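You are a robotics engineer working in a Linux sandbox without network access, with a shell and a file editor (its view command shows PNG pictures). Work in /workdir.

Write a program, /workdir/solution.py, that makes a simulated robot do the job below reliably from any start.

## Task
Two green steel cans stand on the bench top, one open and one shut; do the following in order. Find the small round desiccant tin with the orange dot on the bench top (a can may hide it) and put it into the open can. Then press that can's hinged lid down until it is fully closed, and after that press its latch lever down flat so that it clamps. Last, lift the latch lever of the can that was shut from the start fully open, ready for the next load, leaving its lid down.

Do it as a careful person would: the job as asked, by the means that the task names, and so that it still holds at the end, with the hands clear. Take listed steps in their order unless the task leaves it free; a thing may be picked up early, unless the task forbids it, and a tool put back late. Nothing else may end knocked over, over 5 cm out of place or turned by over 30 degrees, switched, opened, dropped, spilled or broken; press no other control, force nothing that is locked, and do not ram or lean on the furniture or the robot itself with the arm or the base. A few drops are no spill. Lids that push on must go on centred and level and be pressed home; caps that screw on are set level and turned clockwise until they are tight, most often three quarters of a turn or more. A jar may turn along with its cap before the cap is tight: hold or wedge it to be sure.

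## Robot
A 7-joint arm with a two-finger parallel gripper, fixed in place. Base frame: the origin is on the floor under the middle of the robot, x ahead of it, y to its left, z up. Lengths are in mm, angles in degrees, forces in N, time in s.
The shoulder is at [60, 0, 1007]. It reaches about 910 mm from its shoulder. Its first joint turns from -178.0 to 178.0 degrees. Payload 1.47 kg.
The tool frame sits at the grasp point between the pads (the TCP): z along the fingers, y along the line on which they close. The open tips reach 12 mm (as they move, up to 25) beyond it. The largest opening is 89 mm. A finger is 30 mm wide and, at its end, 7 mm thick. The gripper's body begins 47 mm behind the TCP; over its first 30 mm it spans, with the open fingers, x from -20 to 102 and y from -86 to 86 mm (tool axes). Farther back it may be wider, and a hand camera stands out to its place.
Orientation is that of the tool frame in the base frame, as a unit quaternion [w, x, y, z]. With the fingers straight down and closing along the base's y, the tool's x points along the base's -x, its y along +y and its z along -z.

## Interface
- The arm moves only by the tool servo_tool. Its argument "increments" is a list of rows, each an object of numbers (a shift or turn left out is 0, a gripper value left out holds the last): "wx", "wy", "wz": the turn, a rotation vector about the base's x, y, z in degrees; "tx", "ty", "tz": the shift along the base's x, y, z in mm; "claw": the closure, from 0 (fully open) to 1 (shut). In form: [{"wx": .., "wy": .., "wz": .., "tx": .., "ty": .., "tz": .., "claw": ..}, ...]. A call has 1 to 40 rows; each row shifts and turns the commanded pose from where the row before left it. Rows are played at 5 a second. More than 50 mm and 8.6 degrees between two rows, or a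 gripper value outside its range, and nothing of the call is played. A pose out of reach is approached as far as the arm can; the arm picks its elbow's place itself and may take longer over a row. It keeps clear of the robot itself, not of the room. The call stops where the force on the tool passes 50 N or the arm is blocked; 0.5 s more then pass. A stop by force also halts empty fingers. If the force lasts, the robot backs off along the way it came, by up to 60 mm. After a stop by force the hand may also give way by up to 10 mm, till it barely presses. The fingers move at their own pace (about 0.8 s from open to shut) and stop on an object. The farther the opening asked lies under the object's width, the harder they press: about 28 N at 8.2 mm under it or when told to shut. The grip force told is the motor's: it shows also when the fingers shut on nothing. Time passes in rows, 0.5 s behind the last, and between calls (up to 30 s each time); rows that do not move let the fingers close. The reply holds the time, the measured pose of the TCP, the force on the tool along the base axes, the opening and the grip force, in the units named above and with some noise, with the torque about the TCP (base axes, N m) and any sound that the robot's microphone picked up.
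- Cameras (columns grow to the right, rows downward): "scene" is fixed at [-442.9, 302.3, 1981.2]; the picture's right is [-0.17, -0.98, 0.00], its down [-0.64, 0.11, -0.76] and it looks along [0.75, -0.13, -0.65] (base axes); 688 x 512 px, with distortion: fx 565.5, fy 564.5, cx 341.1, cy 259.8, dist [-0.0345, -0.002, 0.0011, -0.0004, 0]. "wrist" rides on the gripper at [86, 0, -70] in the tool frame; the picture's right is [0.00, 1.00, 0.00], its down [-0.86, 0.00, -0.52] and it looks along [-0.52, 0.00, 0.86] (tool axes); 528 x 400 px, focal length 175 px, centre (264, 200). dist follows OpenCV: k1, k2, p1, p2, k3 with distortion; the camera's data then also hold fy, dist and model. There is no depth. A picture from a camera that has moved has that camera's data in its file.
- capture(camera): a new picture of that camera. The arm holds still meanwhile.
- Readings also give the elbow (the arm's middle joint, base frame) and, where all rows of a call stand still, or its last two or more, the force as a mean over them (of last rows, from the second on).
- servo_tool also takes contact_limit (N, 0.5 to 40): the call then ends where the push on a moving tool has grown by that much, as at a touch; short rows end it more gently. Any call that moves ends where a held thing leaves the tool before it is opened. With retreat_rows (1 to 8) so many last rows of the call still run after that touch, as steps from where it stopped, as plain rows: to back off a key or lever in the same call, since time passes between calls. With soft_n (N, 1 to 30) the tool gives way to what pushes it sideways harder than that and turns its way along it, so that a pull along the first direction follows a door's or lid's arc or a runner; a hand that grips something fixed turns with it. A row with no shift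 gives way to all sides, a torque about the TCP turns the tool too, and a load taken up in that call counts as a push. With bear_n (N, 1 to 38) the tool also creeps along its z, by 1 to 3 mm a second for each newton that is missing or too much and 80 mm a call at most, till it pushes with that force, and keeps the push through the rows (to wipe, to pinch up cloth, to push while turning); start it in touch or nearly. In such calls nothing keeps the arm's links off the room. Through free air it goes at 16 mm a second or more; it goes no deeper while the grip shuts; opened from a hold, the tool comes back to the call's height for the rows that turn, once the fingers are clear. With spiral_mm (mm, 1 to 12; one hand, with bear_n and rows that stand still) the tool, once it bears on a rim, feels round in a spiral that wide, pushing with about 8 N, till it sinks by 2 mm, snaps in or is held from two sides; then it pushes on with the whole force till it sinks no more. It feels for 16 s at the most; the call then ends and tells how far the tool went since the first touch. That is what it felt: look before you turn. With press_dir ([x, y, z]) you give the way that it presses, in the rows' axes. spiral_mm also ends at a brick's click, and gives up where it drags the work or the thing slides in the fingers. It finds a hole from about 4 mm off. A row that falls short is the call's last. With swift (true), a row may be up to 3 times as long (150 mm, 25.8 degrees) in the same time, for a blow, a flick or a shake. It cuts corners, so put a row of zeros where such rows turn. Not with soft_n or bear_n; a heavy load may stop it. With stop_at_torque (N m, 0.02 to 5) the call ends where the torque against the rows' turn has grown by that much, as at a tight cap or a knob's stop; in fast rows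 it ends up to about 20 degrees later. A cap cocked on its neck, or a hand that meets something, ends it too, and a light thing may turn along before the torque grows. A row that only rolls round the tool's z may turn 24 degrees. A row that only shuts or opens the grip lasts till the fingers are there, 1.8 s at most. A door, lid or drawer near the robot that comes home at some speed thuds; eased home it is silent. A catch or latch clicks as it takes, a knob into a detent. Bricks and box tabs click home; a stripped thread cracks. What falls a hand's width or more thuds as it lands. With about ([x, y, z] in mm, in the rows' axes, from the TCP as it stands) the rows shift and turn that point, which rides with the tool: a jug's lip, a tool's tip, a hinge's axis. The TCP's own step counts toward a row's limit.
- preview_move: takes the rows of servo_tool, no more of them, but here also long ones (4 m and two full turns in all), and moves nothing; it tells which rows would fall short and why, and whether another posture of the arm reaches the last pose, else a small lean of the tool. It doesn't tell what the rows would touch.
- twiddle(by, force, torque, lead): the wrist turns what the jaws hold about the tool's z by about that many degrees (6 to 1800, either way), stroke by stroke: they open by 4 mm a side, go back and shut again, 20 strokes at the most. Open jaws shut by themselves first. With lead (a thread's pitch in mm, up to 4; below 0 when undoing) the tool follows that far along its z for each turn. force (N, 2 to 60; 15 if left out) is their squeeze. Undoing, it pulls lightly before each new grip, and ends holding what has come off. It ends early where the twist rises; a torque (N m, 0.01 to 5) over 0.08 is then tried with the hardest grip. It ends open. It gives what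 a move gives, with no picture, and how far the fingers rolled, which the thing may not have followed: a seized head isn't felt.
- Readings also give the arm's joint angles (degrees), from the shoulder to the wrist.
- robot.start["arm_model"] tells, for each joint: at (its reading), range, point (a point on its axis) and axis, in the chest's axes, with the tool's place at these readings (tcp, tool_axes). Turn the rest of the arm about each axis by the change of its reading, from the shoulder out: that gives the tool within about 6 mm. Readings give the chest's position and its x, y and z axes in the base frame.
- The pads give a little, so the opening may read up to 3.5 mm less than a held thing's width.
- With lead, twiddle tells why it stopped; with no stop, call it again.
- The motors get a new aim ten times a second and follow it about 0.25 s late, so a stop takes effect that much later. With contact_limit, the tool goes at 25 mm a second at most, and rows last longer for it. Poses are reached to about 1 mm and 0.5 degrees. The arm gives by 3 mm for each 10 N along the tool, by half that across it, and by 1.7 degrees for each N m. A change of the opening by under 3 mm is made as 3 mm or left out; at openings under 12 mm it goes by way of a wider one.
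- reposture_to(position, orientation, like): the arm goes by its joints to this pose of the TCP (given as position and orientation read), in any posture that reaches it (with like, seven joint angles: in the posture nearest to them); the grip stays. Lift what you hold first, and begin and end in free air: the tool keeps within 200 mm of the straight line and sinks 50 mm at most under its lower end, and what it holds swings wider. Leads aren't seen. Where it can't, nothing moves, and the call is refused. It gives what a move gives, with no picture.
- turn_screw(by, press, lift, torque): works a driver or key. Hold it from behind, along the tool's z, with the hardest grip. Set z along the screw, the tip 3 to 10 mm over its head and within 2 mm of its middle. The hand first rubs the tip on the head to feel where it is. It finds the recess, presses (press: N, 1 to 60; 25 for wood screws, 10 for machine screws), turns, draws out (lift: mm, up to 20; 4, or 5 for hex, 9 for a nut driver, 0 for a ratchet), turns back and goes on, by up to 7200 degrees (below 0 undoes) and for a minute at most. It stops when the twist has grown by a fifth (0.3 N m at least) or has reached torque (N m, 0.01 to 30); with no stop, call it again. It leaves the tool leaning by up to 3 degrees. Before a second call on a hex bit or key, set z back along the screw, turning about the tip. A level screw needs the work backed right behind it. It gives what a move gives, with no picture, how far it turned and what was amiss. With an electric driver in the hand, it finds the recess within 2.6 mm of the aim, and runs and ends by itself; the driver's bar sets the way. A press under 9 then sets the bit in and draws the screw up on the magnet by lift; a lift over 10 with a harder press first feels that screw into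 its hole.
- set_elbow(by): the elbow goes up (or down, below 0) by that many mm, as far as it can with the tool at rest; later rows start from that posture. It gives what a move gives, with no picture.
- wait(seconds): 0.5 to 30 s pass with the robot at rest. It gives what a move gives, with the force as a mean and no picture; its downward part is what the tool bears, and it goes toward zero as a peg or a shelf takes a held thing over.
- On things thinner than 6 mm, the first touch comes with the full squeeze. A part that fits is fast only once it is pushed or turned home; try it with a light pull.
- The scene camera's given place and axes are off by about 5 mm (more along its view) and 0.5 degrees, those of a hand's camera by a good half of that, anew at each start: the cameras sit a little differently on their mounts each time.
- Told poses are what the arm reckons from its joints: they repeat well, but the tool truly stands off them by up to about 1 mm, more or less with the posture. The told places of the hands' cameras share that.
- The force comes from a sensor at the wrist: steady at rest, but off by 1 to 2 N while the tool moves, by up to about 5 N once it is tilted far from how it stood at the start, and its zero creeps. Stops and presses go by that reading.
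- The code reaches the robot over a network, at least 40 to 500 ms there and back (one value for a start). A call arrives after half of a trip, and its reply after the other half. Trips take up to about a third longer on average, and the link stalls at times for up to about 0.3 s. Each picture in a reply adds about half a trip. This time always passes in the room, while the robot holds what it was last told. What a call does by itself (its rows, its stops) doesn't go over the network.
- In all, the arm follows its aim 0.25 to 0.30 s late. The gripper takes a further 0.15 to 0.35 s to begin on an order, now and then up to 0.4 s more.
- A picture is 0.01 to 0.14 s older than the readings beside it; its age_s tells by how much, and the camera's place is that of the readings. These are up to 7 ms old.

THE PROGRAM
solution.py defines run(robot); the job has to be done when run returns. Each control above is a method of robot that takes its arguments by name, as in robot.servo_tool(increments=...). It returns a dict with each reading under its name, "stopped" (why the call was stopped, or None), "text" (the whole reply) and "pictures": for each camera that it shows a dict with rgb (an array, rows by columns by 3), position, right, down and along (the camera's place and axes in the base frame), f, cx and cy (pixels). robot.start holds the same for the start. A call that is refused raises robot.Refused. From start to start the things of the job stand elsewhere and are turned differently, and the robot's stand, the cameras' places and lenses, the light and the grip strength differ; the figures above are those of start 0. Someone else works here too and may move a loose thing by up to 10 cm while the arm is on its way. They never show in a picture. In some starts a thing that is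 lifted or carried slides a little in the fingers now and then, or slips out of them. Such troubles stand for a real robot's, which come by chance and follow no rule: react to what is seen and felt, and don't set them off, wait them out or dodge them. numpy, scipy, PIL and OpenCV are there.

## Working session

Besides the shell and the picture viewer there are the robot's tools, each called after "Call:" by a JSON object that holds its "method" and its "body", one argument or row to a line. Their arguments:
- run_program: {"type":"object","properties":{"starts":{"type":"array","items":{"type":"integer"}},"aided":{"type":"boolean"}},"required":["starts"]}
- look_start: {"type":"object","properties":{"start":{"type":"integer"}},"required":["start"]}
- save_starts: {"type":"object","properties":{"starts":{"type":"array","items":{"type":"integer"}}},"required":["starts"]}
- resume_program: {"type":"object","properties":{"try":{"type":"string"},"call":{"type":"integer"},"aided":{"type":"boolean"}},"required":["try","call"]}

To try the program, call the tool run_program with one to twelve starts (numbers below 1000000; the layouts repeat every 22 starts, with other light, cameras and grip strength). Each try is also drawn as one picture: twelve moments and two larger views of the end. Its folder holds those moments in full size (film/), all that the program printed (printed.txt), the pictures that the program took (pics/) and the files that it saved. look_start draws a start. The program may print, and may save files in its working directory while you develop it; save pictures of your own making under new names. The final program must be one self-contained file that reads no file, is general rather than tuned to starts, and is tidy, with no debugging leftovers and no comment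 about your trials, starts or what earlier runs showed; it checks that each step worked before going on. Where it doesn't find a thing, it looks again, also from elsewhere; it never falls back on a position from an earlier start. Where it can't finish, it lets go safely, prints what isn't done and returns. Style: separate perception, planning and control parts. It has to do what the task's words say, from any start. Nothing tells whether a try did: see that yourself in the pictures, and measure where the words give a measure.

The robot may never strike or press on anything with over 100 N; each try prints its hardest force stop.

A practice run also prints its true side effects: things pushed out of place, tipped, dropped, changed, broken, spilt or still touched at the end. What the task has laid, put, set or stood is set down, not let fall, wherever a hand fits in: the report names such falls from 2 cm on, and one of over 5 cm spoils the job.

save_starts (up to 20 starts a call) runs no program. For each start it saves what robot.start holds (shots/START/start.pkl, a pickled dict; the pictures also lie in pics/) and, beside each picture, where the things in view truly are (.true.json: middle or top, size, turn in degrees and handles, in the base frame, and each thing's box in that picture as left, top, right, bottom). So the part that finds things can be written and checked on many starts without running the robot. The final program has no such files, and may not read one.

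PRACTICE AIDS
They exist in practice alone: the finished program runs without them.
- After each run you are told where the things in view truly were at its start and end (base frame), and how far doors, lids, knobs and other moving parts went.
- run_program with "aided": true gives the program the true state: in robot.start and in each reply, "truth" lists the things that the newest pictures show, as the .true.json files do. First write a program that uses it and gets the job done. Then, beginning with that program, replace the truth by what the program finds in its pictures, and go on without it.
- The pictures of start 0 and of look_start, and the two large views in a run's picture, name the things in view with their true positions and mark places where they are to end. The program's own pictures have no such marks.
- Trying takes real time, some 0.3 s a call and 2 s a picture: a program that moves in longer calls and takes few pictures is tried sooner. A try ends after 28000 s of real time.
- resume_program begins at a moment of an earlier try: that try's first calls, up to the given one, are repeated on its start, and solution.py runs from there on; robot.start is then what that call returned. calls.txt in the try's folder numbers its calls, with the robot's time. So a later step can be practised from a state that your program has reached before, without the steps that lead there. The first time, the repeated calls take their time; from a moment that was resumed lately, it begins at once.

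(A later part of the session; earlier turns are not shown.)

View /workdir/tmp/sheet0.png

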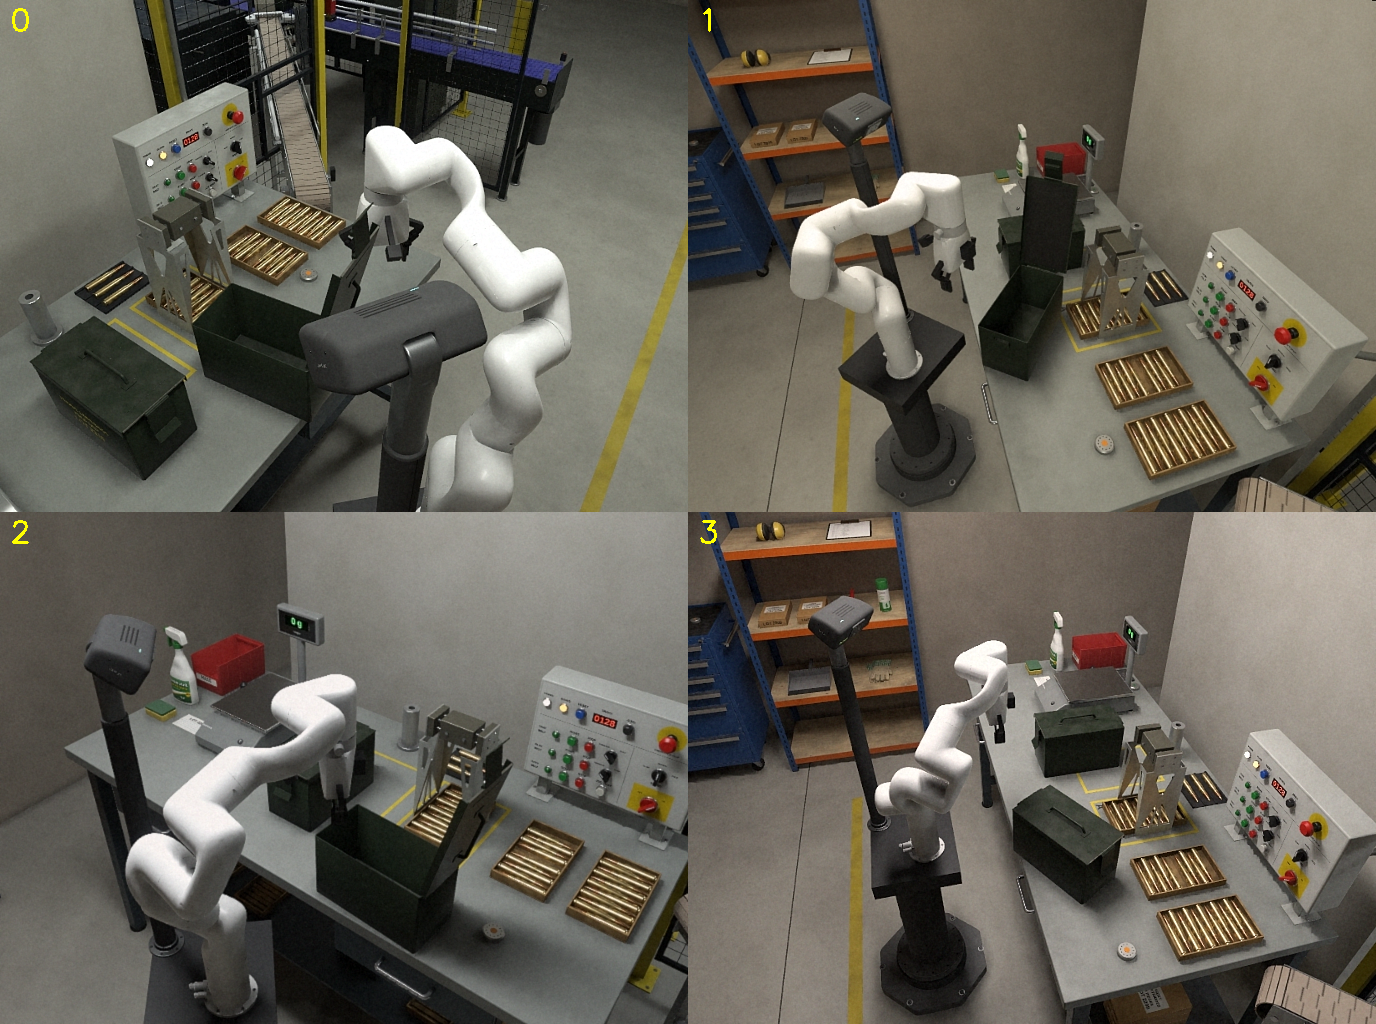

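View /workdir/tmp/sheet4.png

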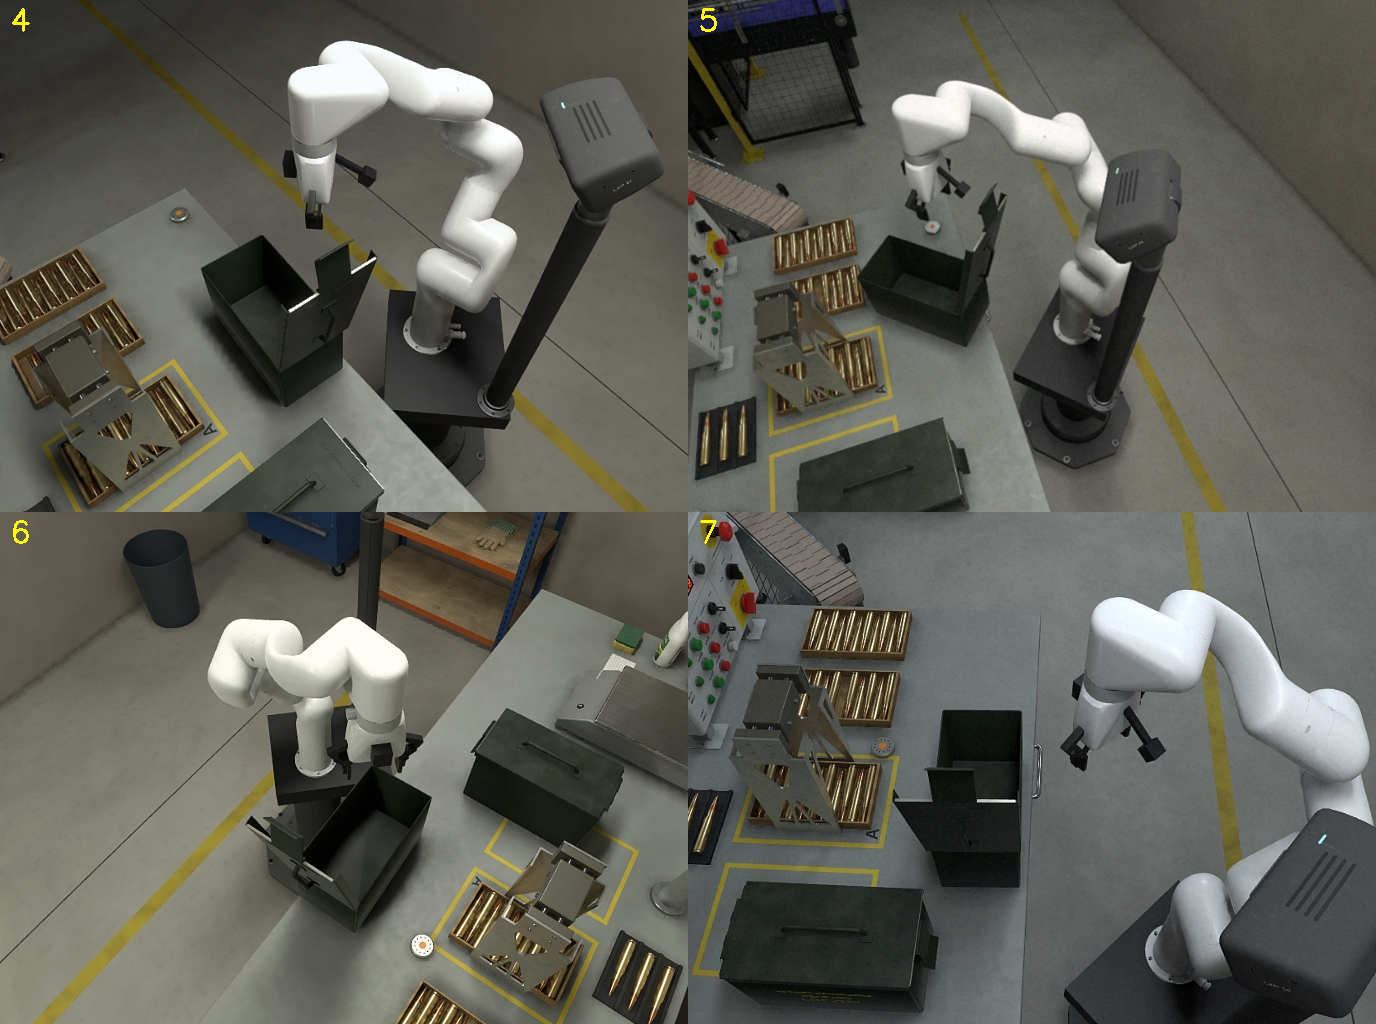

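View /workdir/tmp/sheet8.png

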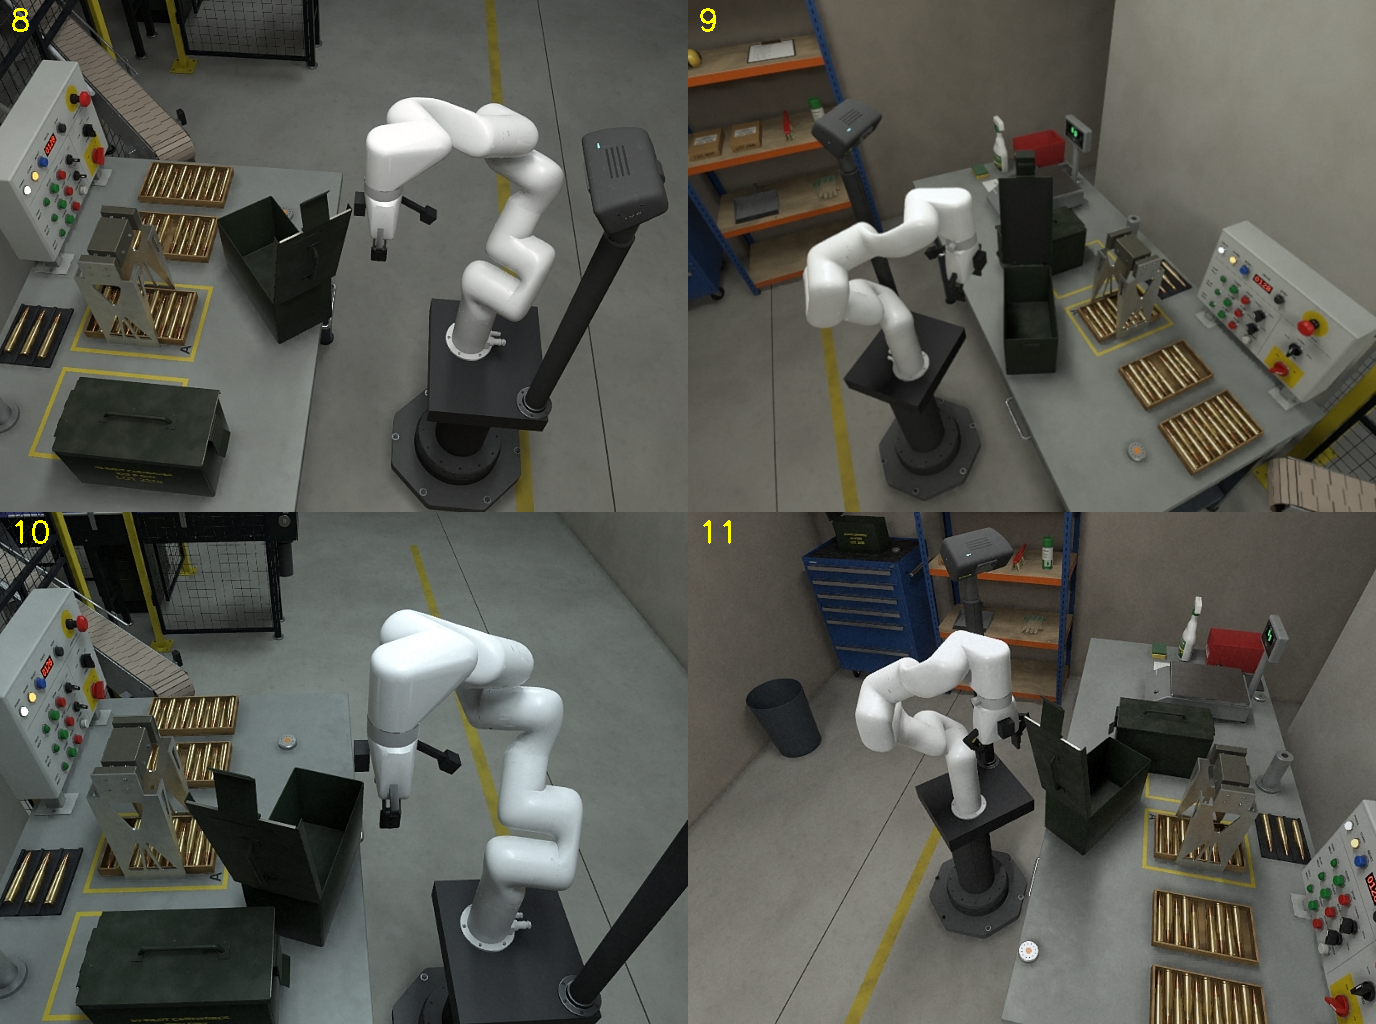

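View /workdir/tmp/sheet12.png

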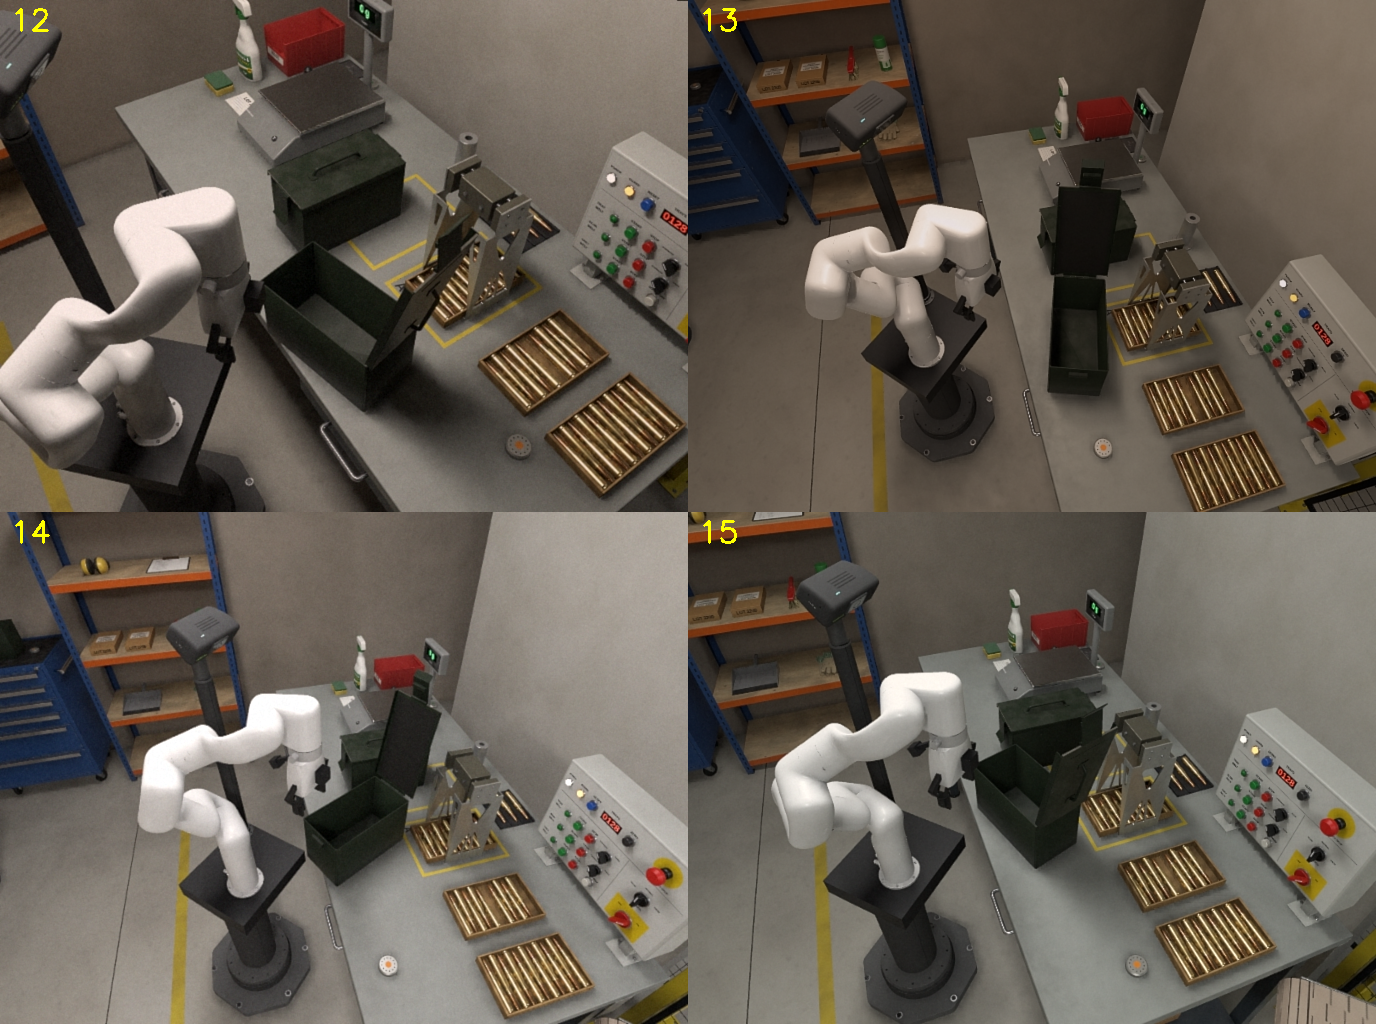

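View /workdir/tmp/sheet16.png

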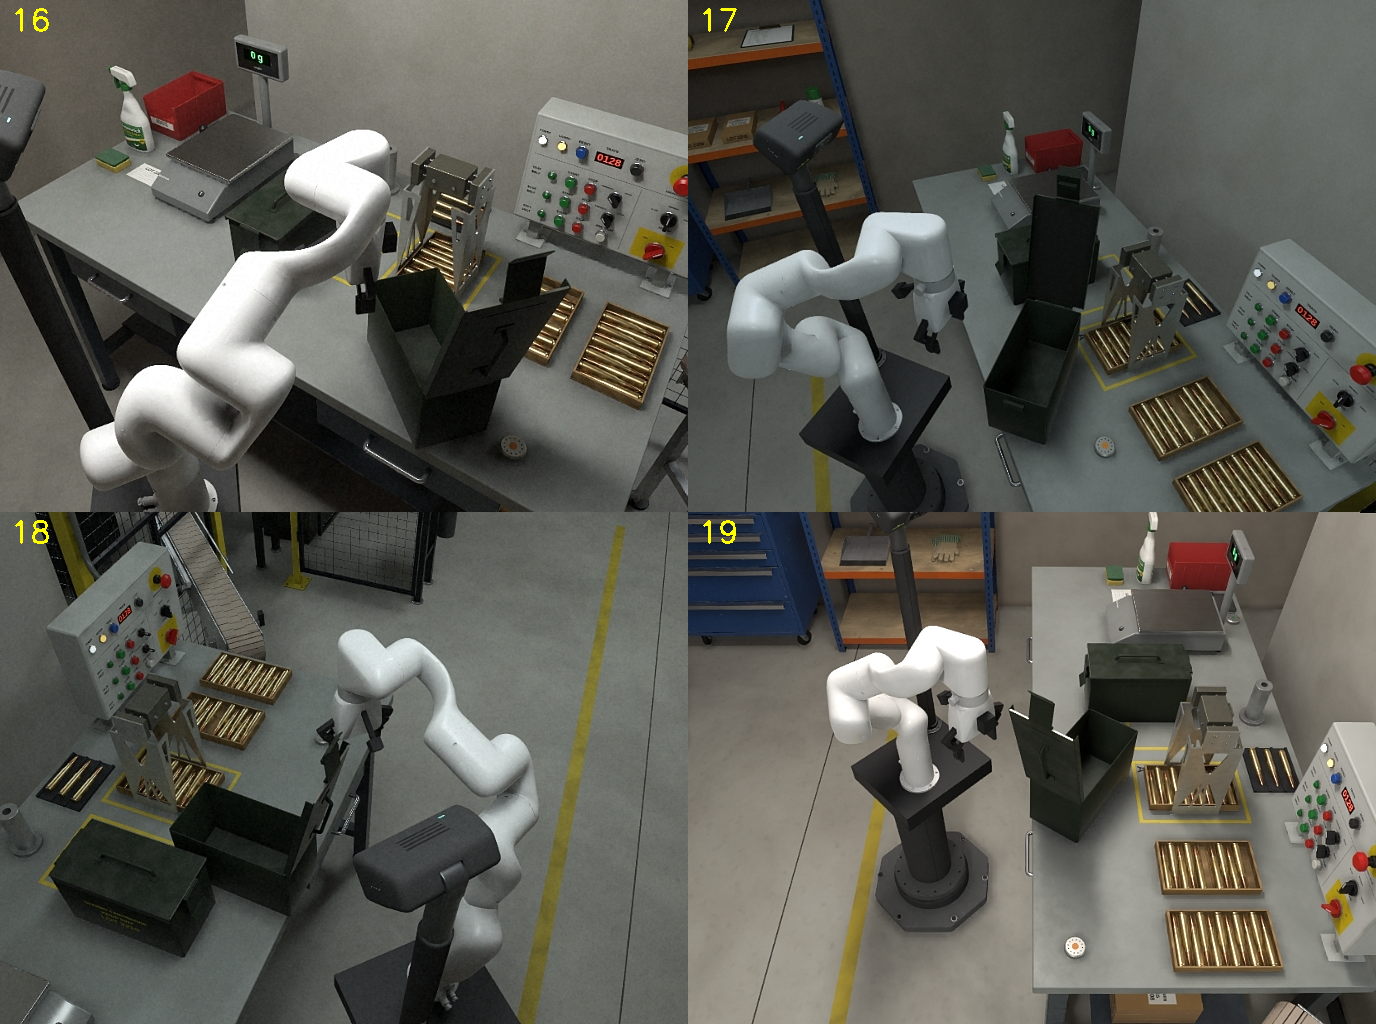

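Call:
{"method": "look_start", "body": {
  "start": 3
}}

```text
time: 0.0
position: [326.0, -20.7, 1229.8]
orientation: [0.0, 0.0, 1.0, 0.0]
ft_force: [0.0, 0.0, 0.0]
torque: [0.0, 0.0, 0.0]
opening: 88.8
grasp_force: 0.1
joint angles: [86.5, -53.1, -32.5, 96.5, -32.6, 126.9, -135.5]
elbow: [75.9, -208.9, 1218.1]
chest position: [-0.1, 0.0, 1007.0]
chest axes: [[1.0, 0.0, 0.0], [0.0, 1.0, 0.0], [0.0, 0.0, 1.0]]
pictures: runs/004_start3/pics/000_scene.png, runs/004_start3/pics/000_wrist.png
```

Call:
{"method": "save_starts", "body": {
  "starts": [25,47,69,91,22,23,24,26,30,32]
}}

```text
shots/25: start.pkl, pics/000_scene.true.json, pics/000_wrist.true.json
shots/47: start.pkl, pics/000_scene.true.json, pics/000_wrist.true.json
shots/69: start.pkl, pics/000_scene.true.json, pics/000_wrist.true.json
shots/91: start.pkl, pics/000_scene.true.json, pics/000_wrist.true.json
shots/22: start.pkl, pics/000_scene.true.json, pics/000_wrist.true.json
shots/23: start.pkl, pics/000_scene.true.json, pics/000_wrist.true.json
shots/24: start.pkl, pics/000_scene.true.json, pics/000_wrist.true.json
shots/26: start.pkl, pics/000_scene.true.json, pics/000_wrist.true.json
shots/30: start.pkl, pics/000_scene.true.json, pics/000_wrist.true.json
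shots/32: start.pkl, pics/000_scene.true.json, pics/000_wrist.true.json
```

```bash
cd /workdir; cat > tmp/show.py <<'E'
import pickle,json,numpy as np,cv2,sys
for s in map(int,sys.argv[1:]):
    d=pickle.load(open(f'shots/{s}/start.pkl','rb'))
    p=d['pictures']['scene'];w=d['pictures']['wrist']
    print(s,d['position'],d['joint angles'],'cam',p['position'],p['f'],p['rgb'].shape,w['f'],w['rgb'].shape,w.get('dist'))
    T={}
    for c in('scene','wrist'):
        for t in json.load(open(f'shots/{s}/pics/000_{c}.true.json'))['things']:
            T.setdefault((t['name'],tuple(t.get('centre',t.get('top')))),(t,[]))[1].append(c[0] if 'box' in t else '-')
    for k,(t,c) in T.items():
        print('    ',''.join(c),t['name'],t.get('centre'),{a:t[a] for a in t if a in('yaw','pivot','axis','now','handles')})
E
python3 tmp/show.py 3 25 47 69 91 0 22 1 23; python3 - <<'E'
import pickle,cv2,numpy as np
ims=[pickle.load(open(f'/workdir/shots/{s}/start.pkl','rb'))['pictures']['scene']['rgb'][:,:,::-1] for s in (25,47,20,21)]
cv2.imwrite('/workdir/tmp/a.png',np.vstack([np.hstack(ims[:2]),np.hstack(ims[2:])]))
E
```

```text
3 [326.0, -20.7, 1229.8] [86.5, -53.1, -32.5, 96.5, -32.6, 126.9, -135.5] cam [  111.8 -1314.5  2150.8] 526.1 (512, 688, 3) 175.2 (400, 528, 3) None
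     sw orange-dot desiccant tin [551.0, -624.0, 887.0] {'yaw': -141.0}
     sw can lid [475.0, -286.0, 1066.0] {'handles': [[476.0, -289.0, 1085.0]], 'axis': [-0.86, -0.51, 0.0], 'pivot': [397.0, -155.0, 1061.0], 'now': -0.0}
     sw can latch [555.0, -422.0, 1022.0] {'handles': [[560.0, -431.0, 989.0]], 'axis': [-0.86, -0.51, 0.0], 'pivot': [553.0, -418.0, 1064.0], 'now': 0.0}
     sw can latch [510.0, 200.0, 1022.0] {'handles': [[501.0, 200.0, 989.0]], 'axis': [0.0, 1.0, 0.0], 'pivot': [515.0, 200.0, 1064.0], 'now': -0.0}
     sw waiting unmarked steel can [476.0, -289.0, 971.0] {'yaw': -150.0}
     sw can lid [668.0, 200.0, 1066.0] {'handles': [[665.0, 200.0, 1085.0]], 'axis': [0.0, 1.0, 0.0], 'pivot': [821.0, 200.0, 1061.0], 'now': -0.0}
25 [326.0, -21.0, 1230.1] [86.7, -53.3, -32.4, 96.5, -32.7, 127.0, -135.6] cam [  440.3 -1327.9  2171.2] 495.8 (512, 688, 3) 175.2 (400, 528, 3) None
     sw orange-dot desiccant tin [551.0, -624.0, 887.0] {'yaw': -141.0}
     sw can lid [475.0, -286.0, 1066.0] {'handles': [[476.0, -289.0, 1085.0]], 'axis': [-0.86, -0.51, 0.0], 'pivot': [397.0, -155.0, 1061.0], 'now': -0.0}
     sw can latch [555.0, -422.0, 1022.0] {'handles': [[560.0, -431.0, 989.0]], 'axis': [-0.86, -0.51, 0.0], 'pivot': [553.0, -418.0, 1064.0], 'now': 0.0}
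     sw can latch [510.0, 200.0, 1022.0] {'handles': [[501.0, 200.0, 989.0]], 'axis': [0.0, 1.0, 0.0], 'pivot': [515.0, 200.0, 1064.0], 'now': -0.0}
     sw waiting unmarked steel can [476.0, -289.0, 971.0] {'yaw': -150.0}
     sw can lid [668.0, 200.0, 1066.0] {'handles': [[665.0, 200.0, 1085.0]], 'axis': [0.0, 1.0, 0.0], 'pivot': [821.0, 200.0, 1061.0], 'now': -0.0}
47 [326.1, -21.1, 1229.8] [86.4, -53.1, -32.5, 96.5, -32.6, 126.9, -135.4] cam [   88.2 -1360.7  2079.8] 528.6 (512, 688, 3) 175.2 (400, 528, 3) None
     sw orange-dot desiccant tin [551.0, -624.0, 887.0] {'yaw': -141.0}
     sw can lid [475.0, -286.0, 1066.0] {'handles': [[476.0, -289.0, 1085.0]], 'axis': [-0.86, -0.51, 0.0], 'pivot': [397.0, -155.0, 1061.0], 'now': -0.0}
     sw can latch [555.0, -422.0, 1022.0] {'handles': [[560.0, -431.0, 989.0]], 'axis': [-0.86, -0.51, 0.0], 'pivot': [553.0, -418.0, 1064.0], 'now': 0.0}
     sw can latch [510.0, 200.0, 1022.0] {'handles': [[501.0, 200.0, 989.0]], 'axis': [0.0, 1.0, 0.0], 'pivot': [515.0, 200.0, 1064.0], 'now': -0.0}
     sw waiting unmarked steel can [476.0, -289.0, 971.0] {'yaw': -150.0}
     sw can lid [668.0, 200.0, 1066.0] {'handles': [[665.0, 200.0, 1085.0]], 'axis': [0.0, 1.0, 0.0], 'pivot': [821.0, 200.0, 1061.0], 'now': -0.0}
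69 [326.3, -21.2, 1229.5] [86.5, -53.1, -32.6, 96.6, -32.6, 126.9, -135.5] cam [ 401.9 -996.2 2022.8] 381.3 (512, 688, 3) 175.2 (400, 528, 3) None
     sw orange-dot desiccant tin [551.0, -624.0, 887.0] {'yaw': -141.0}
     sw can lid [475.0, -286.0, 1066.0] {'handles': [[476.0, -289.0, 1085.0]], 'axis': [-0.86, -0.51, 0.0], 'pivot': [397.0, -155.0, 1061.0], 'now': -0.0}
     sw can latch [555.0, -422.0, 1022.0] {'handles': [[560.0, -431.0, 989.0]], 'axis': [-0.86, -0.51, 0.0], 'pivot': [553.0, -418.0, 1064.0], 'now': 0.0}
     sw can latch [510.0, 200.0, 1022.0] {'handles': [[501.0, 200.0, 989.0]], 'axis': [0.0, 1.0, 0.0], 'pivot': [515.0, 200.0, 1064.0], 'now': -0.0}
     sw waiting unmarked steel can [476.0, -289.0, 971.0] {'yaw': -150.0}
     sw can lid [668.0, 200.0, 1066.0] {'handles': [[665.0, 200.0, 1085.0]], 'axis': [0.0, 1.0, 0.0], 'pivot': [821.0, 200.0, 1061.0], 'now': -0.0}
91 [326.1, -21.5, 1229.4] [86.5, -53.1, -32.6, 96.6, -32.6, 127.0, -135.5] cam [  342.2 -1150.6  1808.9] 381.9 (512, 688, 3) 175.2 (400, 528, 3) None
     sw orange-dot desiccant tin [551.0, -624.0, 887.0] {'yaw': -141.0}
     sw can lid [475.0, -286.0, 1066.0] {'handles': [[476.0, -289.0, 1085.0]], 'axis': [-0.86, -0.51, 0.0], 'pivot': [397.0, -155.0, 1061.0], 'now': -0.0}
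     sw can latch [555.0, -422.0, 1022.0] {'handles': [[560.0, -431.0, 989.0]], 'axis': [-0.86, -0.51, 0.0], 'pivot': [553.0, -418.0, 1064.0], 'now': 0.0}
     sw can latch [510.0, 200.0, 1022.0] {'handles': [[501.0, 200.0, 989.0]], 'axis': [0.0, 1.0, 0.0], 'pivot': [515.0, 200.0, 1064.0], 'now': -0.0}
     sw waiting unmarked steel can [476.0, -289.0, 971.0] {'yaw': -150.0}
     sw can lid [668.0, 200.0, 1066.0] {'handles': [[665.0, 200.0, 1085.0]], 'axis': [0.0, 1.0, 0.0], 'pivot': [821.0, 200.0, 1061.0], 'now': -0.0}
0 [427.7, 66.7, 1229.7] [69.9, -18.6, -43.7, 84.8, -13.5, 108.4, -156.5] cam [-442.9  302.3 1981.2] 565.5 (512, 688, 3) 175.2 (400, 528, 3) None
     sw orange-dot desiccant tin [778.0, 181.0, 887.0] {'yaw': -72.0}
     sw can lid [323.0, 163.0, 1209.0] {'handles': [[312.0, 148.0, 1208.0]], 'axis': [0.8, -0.6, 0.0], 'pivot': [347.0, 194.0, 1061.0], 'now': 103.0}
     s- can latch [304.0, 138.0, 1401.0] {'handles': [[301.0, 133.0, 1435.0]], 'axis': [0.8, -0.6, 0.0], 'pivot': [304.0, 137.0, 1358.0], 'now': 70.0}
     s- can latch [255.0, 538.0, 1022.0] {'handles': [[248.0, 531.0, 989.0]], 'axis': [-0.71, 0.71, 0.0], 'pivot': [258.0, 541.0, 1064.0], 'now': -0.0}
     sw waiting unmarked steel can [440.0, 319.0, 971.0] {'yaw': -37.0}
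22 [427.8, 67.0, 1229.4] [69.9, -18.6, -43.7, 84.9, -13.5, 108.4, -156.6] cam [ -64.9  925.7 1932.9] 462.9 (512, 688, 3) 175.2 (400, 528, 3) None
     sw orange-dot desiccant tin [778.0, 181.0, 887.0] {'yaw': -72.0}
     sw can lid [323.0, 163.0, 1209.0] {'handles': [[312.0, 148.0, 1208.0]], 'axis': [0.8, -0.6, 0.0], 'pivot': [347.0, 194.0, 1061.0], 'now': 103.0}
     s- can latch [304.0, 138.0, 1401.0] {'handles': [[301.0, 133.0, 1435.0]], 'axis': [0.8, -0.6, 0.0], 'pivot': [304.0, 137.0, 1358.0], 'now': 70.0}
     s- can latch [255.0, 538.0, 1022.0] {'handles': [[248.0, 531.0, 989.0]], 'axis': [-0.71, 0.71, 0.0], 'pivot': [258.0, 541.0, 1064.0], 'now': -0.0}
     sw waiting unmarked steel can [440.0, 319.0, 971.0] {'yaw': -37.0}
1 [321.3, 54.4, 1229.3] [52.5, -34.8, -21.1, 100.0, -12.9, 112.5, -150.1] cam [ 875.7 -548.6 1939. ] 409.8 (512, 688, 3) 175.2 (400, 528, 3) None
     sw orange-dot desiccant tin [793.0, -10.0, 887.0] {'yaw': 95.0}
     -- waiting unmarked steel can None {'yaw': -175.0}
     sw can lid [413.0, 393.0, 1209.0] {'handles': [[412.0, 412.0, 1208.0]], 'axis': [-1.0, -0.09, 0.0], 'pivot': [417.0, 354.0, 1061.0], 'now': 103.0}
     s- can latch [410.0, 425.0, 1401.0] {'handles': [[410.0, 430.0, 1435.0]], 'axis': [-1.0, -0.09, 0.0], 'pivot': [410.0, 425.0, 1358.0], 'now': 70.0}
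     s- can latch [184.0, 467.0, 1022.0] {'handles': [[177.0, 460.0, 989.0]], 'axis': [-0.71, 0.71, 0.0], 'pivot': [187.0, 470.0, 1064.0], 'now': -0.0}
     sw waiting unmarked steel can [432.0, 199.0, 971.0] {'yaw': -175.0}
23 [321.5, 54.3, 1229.1] [52.5, -34.8, -21.1, 100.0, -12.8, 112.5, -150.1] cam [ -89.9  599.8 2099.6] 612.1 (512, 688, 3) 175.2 (400, 528, 3) None
     sw orange-dot desiccant tin [793.0, -10.0, 887.0] {'yaw': 95.0}
     -- waiting unmarked steel can None {'yaw': -175.0}
     sw can lid [413.0, 393.0, 1209.0] {'handles': [[412.0, 412.0, 1208.0]], 'axis': [-1.0, -0.09, 0.0], 'pivot': [417.0, 354.0, 1061.0], 'now': 103.0}
     s- can latch [410.0, 425.0, 1401.0] {'handles': [[410.0, 430.0, 1435.0]], 'axis': [-1.0, -0.09, 0.0], 'pivot': [410.0, 425.0, 1358.0], 'now': 70.0}
     s- can latch [184.0, 467.0, 1022.0] {'handles': [[177.0, 460.0, 989.0]], 'axis': [-0.71, 0.71, 0.0], 'pivot': [187.0, 470.0, 1064.0], 'now': -0.0}
     sw waiting unmarked steel can [432.0, 199.0, 971.0] {'yaw': -175.0}
```

View /workdir/tmp/a.png

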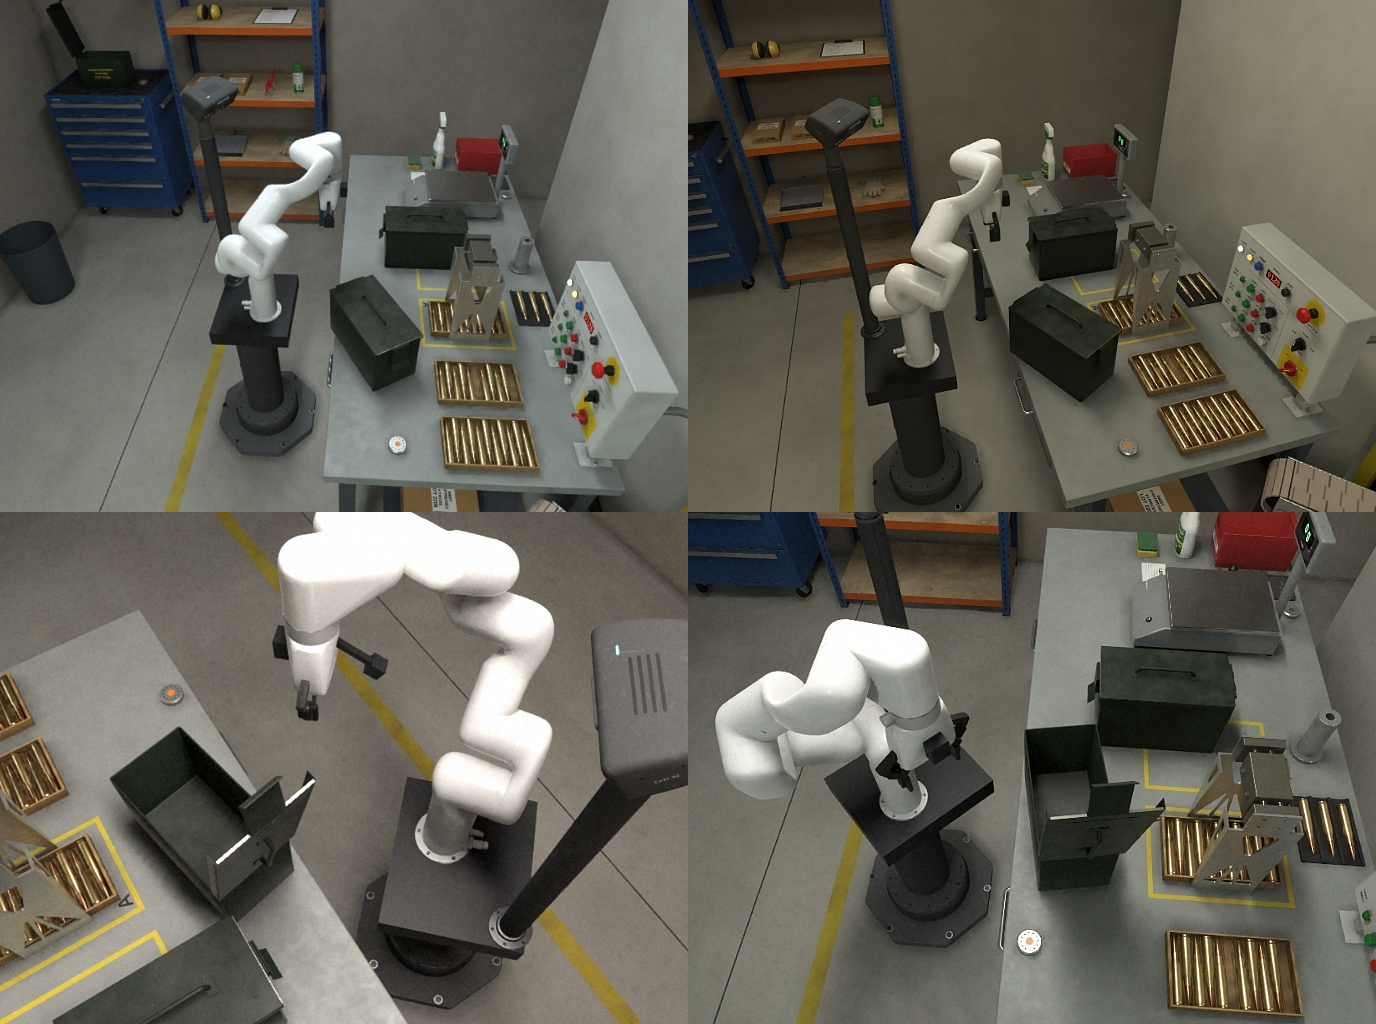

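View /workdir/runs/004_start3/pics/000_scene.png

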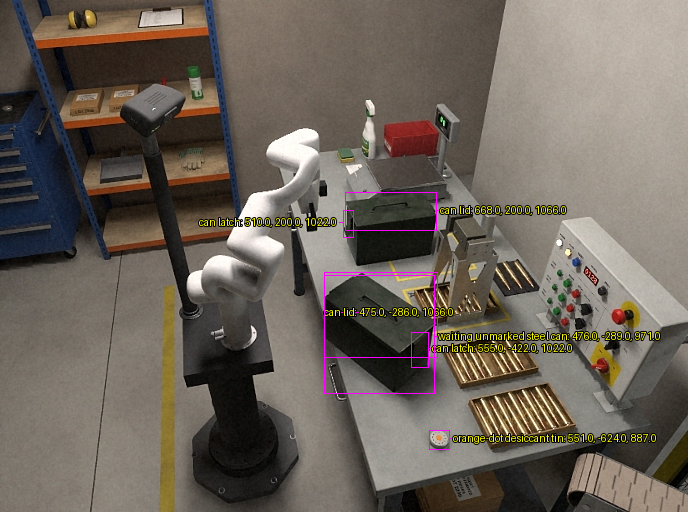

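```bash
cd /workdir; cat > tmp/kin0.py <<'E'
import pickle,numpy as np
from scipy.spatial.transform import Rotation as Ro
np.set_printoptions(precision=3,suppress=True,linewidth=150)
for s in (0,3,5,19):
    d=pickle.load(open(f'shots/{s}/start.pkl','rb'));m=d['arm_model']
    P=np.array(m['point']);A=np.array(m['axis']);q=np.radians(m['at']);tcp=np.array(m['tcp']);ax=np.array(m['tool_axes'])
    for i in range(7):
        R=Ro.from_rotvec(-q[i]*A[i]/np.linalg.norm(A[i])).as_matrix()
        c=P[i].copy()
        P[i:]=(P[i:]-c)@R.T+c;A[i:]=A[i:]@R.T;tcp=(tcp-c)@R.T+c;ax=ax@R.T
    print(np.hstack([P,A]),tcp,ax)
E
python3 tmp/kin0.py; python3 - <<'E'
import pickle,cv2,numpy as np
def crop(s,box,k):
    im=pickle.load(open(f'/workdir/shots/{s}/start.pkl','rb'))['pictures']['scene']['rgb'][:,:,::-1]
    x,y,w,h=box
    c=(255*(im[y:y+h,x:x+w]/255.)**0.6).astype(np.uint8)
    return cv2.resize(c,None,fx=k,fy=k,interpolation=cv2.INTER_CUBIC)
cv2.imwrite('/workdir/tmp/a.png',np.vstack([np.hstack([crop(7,(190,180,200,270),3),crop(20,(230,0,200,270),3)])]))
E
```

```text
[[ 60.      0.      0.      0.      0.      1.   ]
 [ 60.      0.      0.      0.      1.     -0.   ]
 [ 59.992   0.042 292.97   -0.     -0.      1.   ]
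 [112.573   0.029 293.02   -0.      1.     -0.   ]
 [ 35.103  -0.023 635.417  -0.     -0.      1.   ]
 [ 35.103  -0.023 635.417  -0.      1.      0.   ]
 [-40.98   -0.028 732.367  -0.     -0.      1.   ]] [-41.035  -0.055 882.167] [[-1. -0. -0.]
 [ 0. -1. -0.]
 [-0. -0.  1.]]
[[ 60.      0.      0.      0.      0.      1.   ]
 [ 60.      0.      0.     -0.      1.     -0.   ]
 [ 60.005  -0.017 292.985   0.     -0.      1.   ]
 [112.505  -0.036 293.014  -0.      1.      0.   ]
 [ 34.982  -0.065 635.463  -0.     -0.      1.   ]
 [ 34.982  -0.065 635.463   0.      1.      0.   ]
 [-41.066  -0.029 732.393  -0.     -0.      1.   ]] [-41.081  -0.01  882.193] [[-1. -0. -0.]
 [ 0. -1. -0.]
 [-0. -0.  1.]]
[[ 60.      0.      0.      0.      0.      1.   ]
 [ 60.      0.      0.      0.      1.      0.   ]
 [ 60.046   0.028 292.991   0.      0.      1.   ]
 [112.516   0.009 292.979   0.      1.     -0.   ]
 [ 35.054  -0.056 635.538   0.      0.      1.   ]
 [ 35.054  -0.056 635.538   0.      1.      0.   ]
 [-40.936  -0.042 732.562   0.     -0.      1.   ]] [-40.956  -0.062 882.362] [[-1.  0.  0.]
 [-0. -1. -0.]
 [ 0. -0.  1.]]
[[ 60.      0.      0.      0.      0.      1.   ]
 [ 60.      0.      0.      0.      1.      0.   ]
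 [ 59.997   0.024 293.016  -0.     -0.      1.   ]
 [112.485  -0.053 292.989   0.      1.      0.   ]
 [ 34.89   -0.024 635.514  -0.     -0.      1.   ]
 [ 34.89   -0.024 635.514   0.      1.      0.   ]
 [-41.175   0.029 732.498  -0.     -0.      1.   ]] [-41.255   0.093 882.298] [[-1.  0. -0.]
 [-0. -1. -0.]
 [-0. -0.  1.]]
```

View /workdir/tmp/a.png

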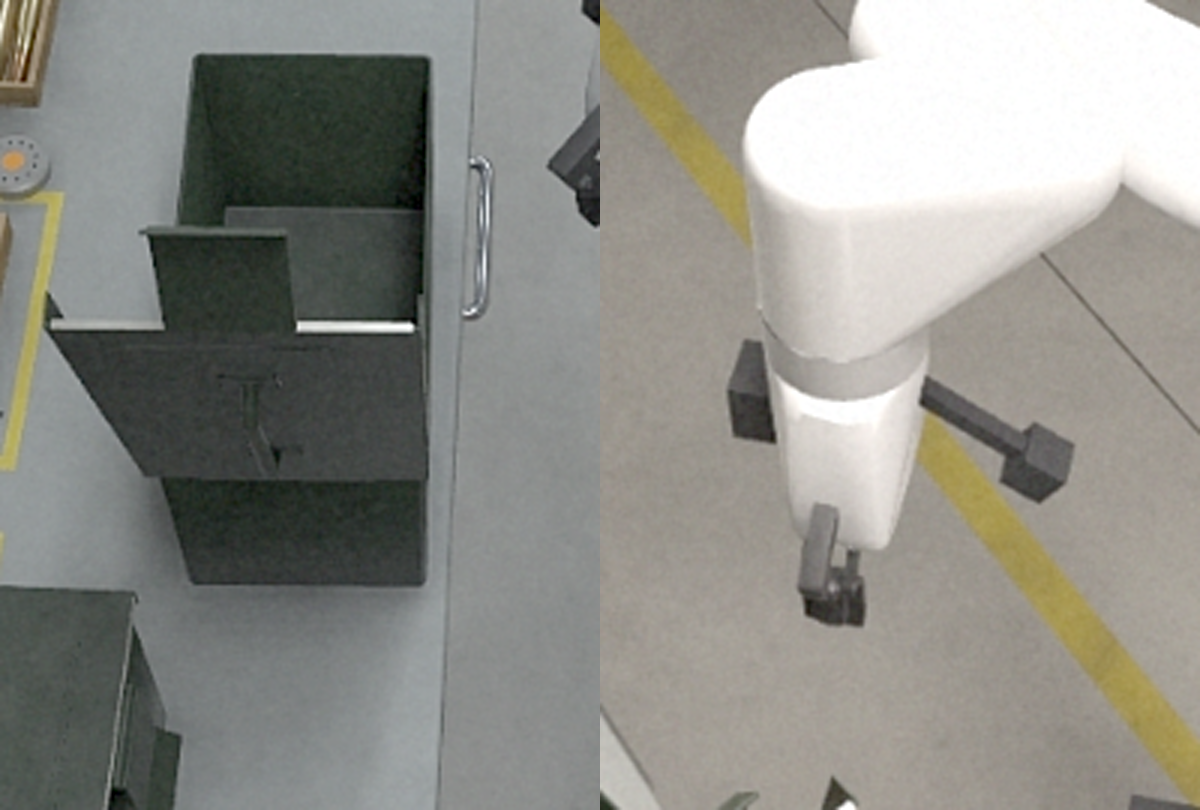

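```bash
mkdir -p /workdir/dev; cd /workdir; cat > dev/lib0.py <<'E'
import numpy as np, time, pickle
from scipy.spatial.transform import Rotation as Ro
np.set_printoptions(precision=1,suppress=True,linewidth=170)
P0=np.array([[60,0,0],[60,0,0],[60,0,293],[112.5,0,293],[35,0,635.5],[35,0,635.5],[-41,0,732.5]],float)+[0,0,1007]
A0=np.array([[0,0,1],[0,1,0],[0,0,1],[0,1,0],[0,0,1],[0,1,0],[0,0,1]],float)
T0=np.array([-41,0,882.3+1007]);R0=np.diag([-1.,-1,1])
LO=np.array([-175,-116,-175,-3,-175,-95,-175.]);HI=np.array([175,118,175,181,175,178,175.])
def rot(a,deg): return Ro.from_rotvec(np.radians(deg)*np.asarray(a,float)).as_matrix()
def unit(v): v=np.asarray(v,float);return v/np.linalg.norm(v)
def fk(q):
    R=np.eye(3);t=np.zeros(3);P=[];A=[]
    for i in range(7):
        p=R@P0[i]+t;a=R@A0[i];P.append(p);A.append(a)
        Ri=rot(a,q[i]);R=Ri@R;t=Ri@(t-p)+p
    return R@T0+t,R@R0,np.array(P),np.array(A)
def ik(p,R,q,n=100):
    q=np.array(q,float)
    for _ in range(n):
        pc,Rc,P,A=fk(q)
        e=np.r_[(p-pc)/200,Ro.from_matrix(R@Rc.T).as_rotvec()]
        if np.linalg.norm(e)<1e-4: return q
        J=np.vstack([np.cross(A,pc-P).T/200,A.T])
        d=J.T@np.linalg.solve(J@J.T+1e-3*np.eye(6),e)
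        d=np.degrees(d);d*=min(1,10/np.abs(d).max())
        q=np.clip(q+d,LO+2,HI-2)
    return None
def quat(R): x,y,z,w=Ro.from_matrix(R).as_quat();return [float(w),float(x),float(y),float(z)]
def mat(q): return Ro.from_quat([q[1],q[2],q[3],q[0]]).as_matrix()
def frame(z,x):
    z=unit(z);x=np.asarray(x,float);x=unit(x-z*(x@z));return np.column_stack([x,np.cross(z,x),z])
class Arm:
    def __init__(s,robot):
        s.r=robot;s.last=robot.start;s.p=np.array(s.last['position']);s.R=mat(s.last['orientation']);s.truth=s.last.get('truth')
    def note(s,rep,tag=''):
        s.last=rep
        if rep.get('truth'): s.truth=rep['truth']
        if 'position' in rep:
            print(tag,'t',rep.get('time'),'p',rep['position'],'F',rep.get('ft_force'),'T',rep.get('torque'),'op',rep.get('opening'),rep.get('grasp_force'),'q',rep.get('joint angles'),'stop',rep.get('stopped'),list(rep.get('pictures',{})))
        return rep
    @property
    def q(s): return np.array(s.last['joint angles'])
    def sync(s): s.p=np.array(s.last['position']);s.R=mat(s.last['orientation'])
    def rows(s,poses,claw=None,step=40,turn=7):
        rows=[];p,R=s.p,s.R
        for p1,R1 in poses:
            p1=np.array(p1,float);R1=R if R1 is None else R1
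            w=np.degrees(Ro.from_matrix(R1@R.T).as_rotvec());d=p1-p
            n=max(1,int(np.ceil(max(np.linalg.norm(d)/step,np.linalg.norm(w)/turn))))
            for i in range(n):
                r=dict(zip(('tx','ty','tz','wx','wy','wz'),map(float,np.r_[d,w]/n)))
                if claw is not None: r['claw']=claw
                rows.append(r)
            p,R=p1,R1
        return rows,p,R
    def path(s,poses,claw=None,step=40,turn=7,tag='mv',**kw):
        rows,p,R=s.rows(poses,claw,step,turn)
        for i in range(0,len(rows),40):
            rep=s.note(s.r.servo_tool(increments=rows[i:i+40],**kw),tag)
            if rep['stopped']: s.sync();return rep
        s.p,s.R=p,R
        return rep
    def go(s,p,R=None,**kw): return s.path([(p,R)],**kw)
    def grip(s,c): return s.note(s.r.servo_tool(increments=[{'claw':c}]),'grip')
    def joints(s,q):
        p,R,_,_=fk(q)
        rep=s.note(s.r.reposture_to(position=[float(v) for v in p],orientation=quat(R),like=[float(v) for v in q]),'rep')
        s.p,s.R=p,R
        return rep
    def cap(s,c):
        rep=s.r.capture(camera=c)
        if rep.get('truth'): s.truth=rep['truth']
        return rep
E
cat > dev/e1.py <<'E'
def run(robot):
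    print([m for m in dir(robot) if not m.startswith('_')])
    a=Arm(robot)
    print(robot.start.keys()); print(robot.start['truth'])
    r=a.go(a.p+[-30,0,60]); print(r.keys()); print(r['text'])
    r=a.cap('wrist'); print(r.keys()); print(r['text'])
    piv=np.array([223,435,1064.]);u=unit([1,1,0]);v=np.array([-u[1],u[0],0]);Z=np.array([0,0,1.])
    R=frame(-Z,-u)
    a.go(piv-u*60+Z*200,R); a.cap('wrist')
    print('fk',fk(a.q)[0])
    a.go(piv-u*50+Z*20,R); a.cap('wrist'); a.cap('scene')
    a.go(piv-u*45+Z*-50,R); a.cap('wrist')
    a.go(piv-u*110+Z*-20,R)
    R2=frame(-Z,-u*0.5+v*0.87)
    a.go(piv-u*110+Z*-20,R2); a.cap('wrist')
    a.go(piv-u*110+Z*100,R2)
    R3=frame(-Z,v)
    a.go(piv-u*20+Z*100,R3); a.go(piv-u*20+Z*30+v*30,R3); a.cap('wrist')
    a.go(piv-u*60+Z*200,R)
    q=a.q.copy()
    for dq in ([5,0,-5,0,0,0,0],[-20,0,20,0,0,0,0],[0,0,0,0,0,0,30]):
        q=q+dq
        print('want',q)
        r=a.joints(q);print(r['text'])
    r=a.note(robot.set_elbow(by=-40));print(r['text'])
    r=robot.preview_move(increments=[{'tx':100},{'tx':1000}]);print(r)
    for c in (0.2,0.4,0.6,0.8,1.0):
        a.grip(c);a.cap('wrist')
E
cat dev/lib0.py dev/e1.py > solution.py
```

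```text
(no output)
```

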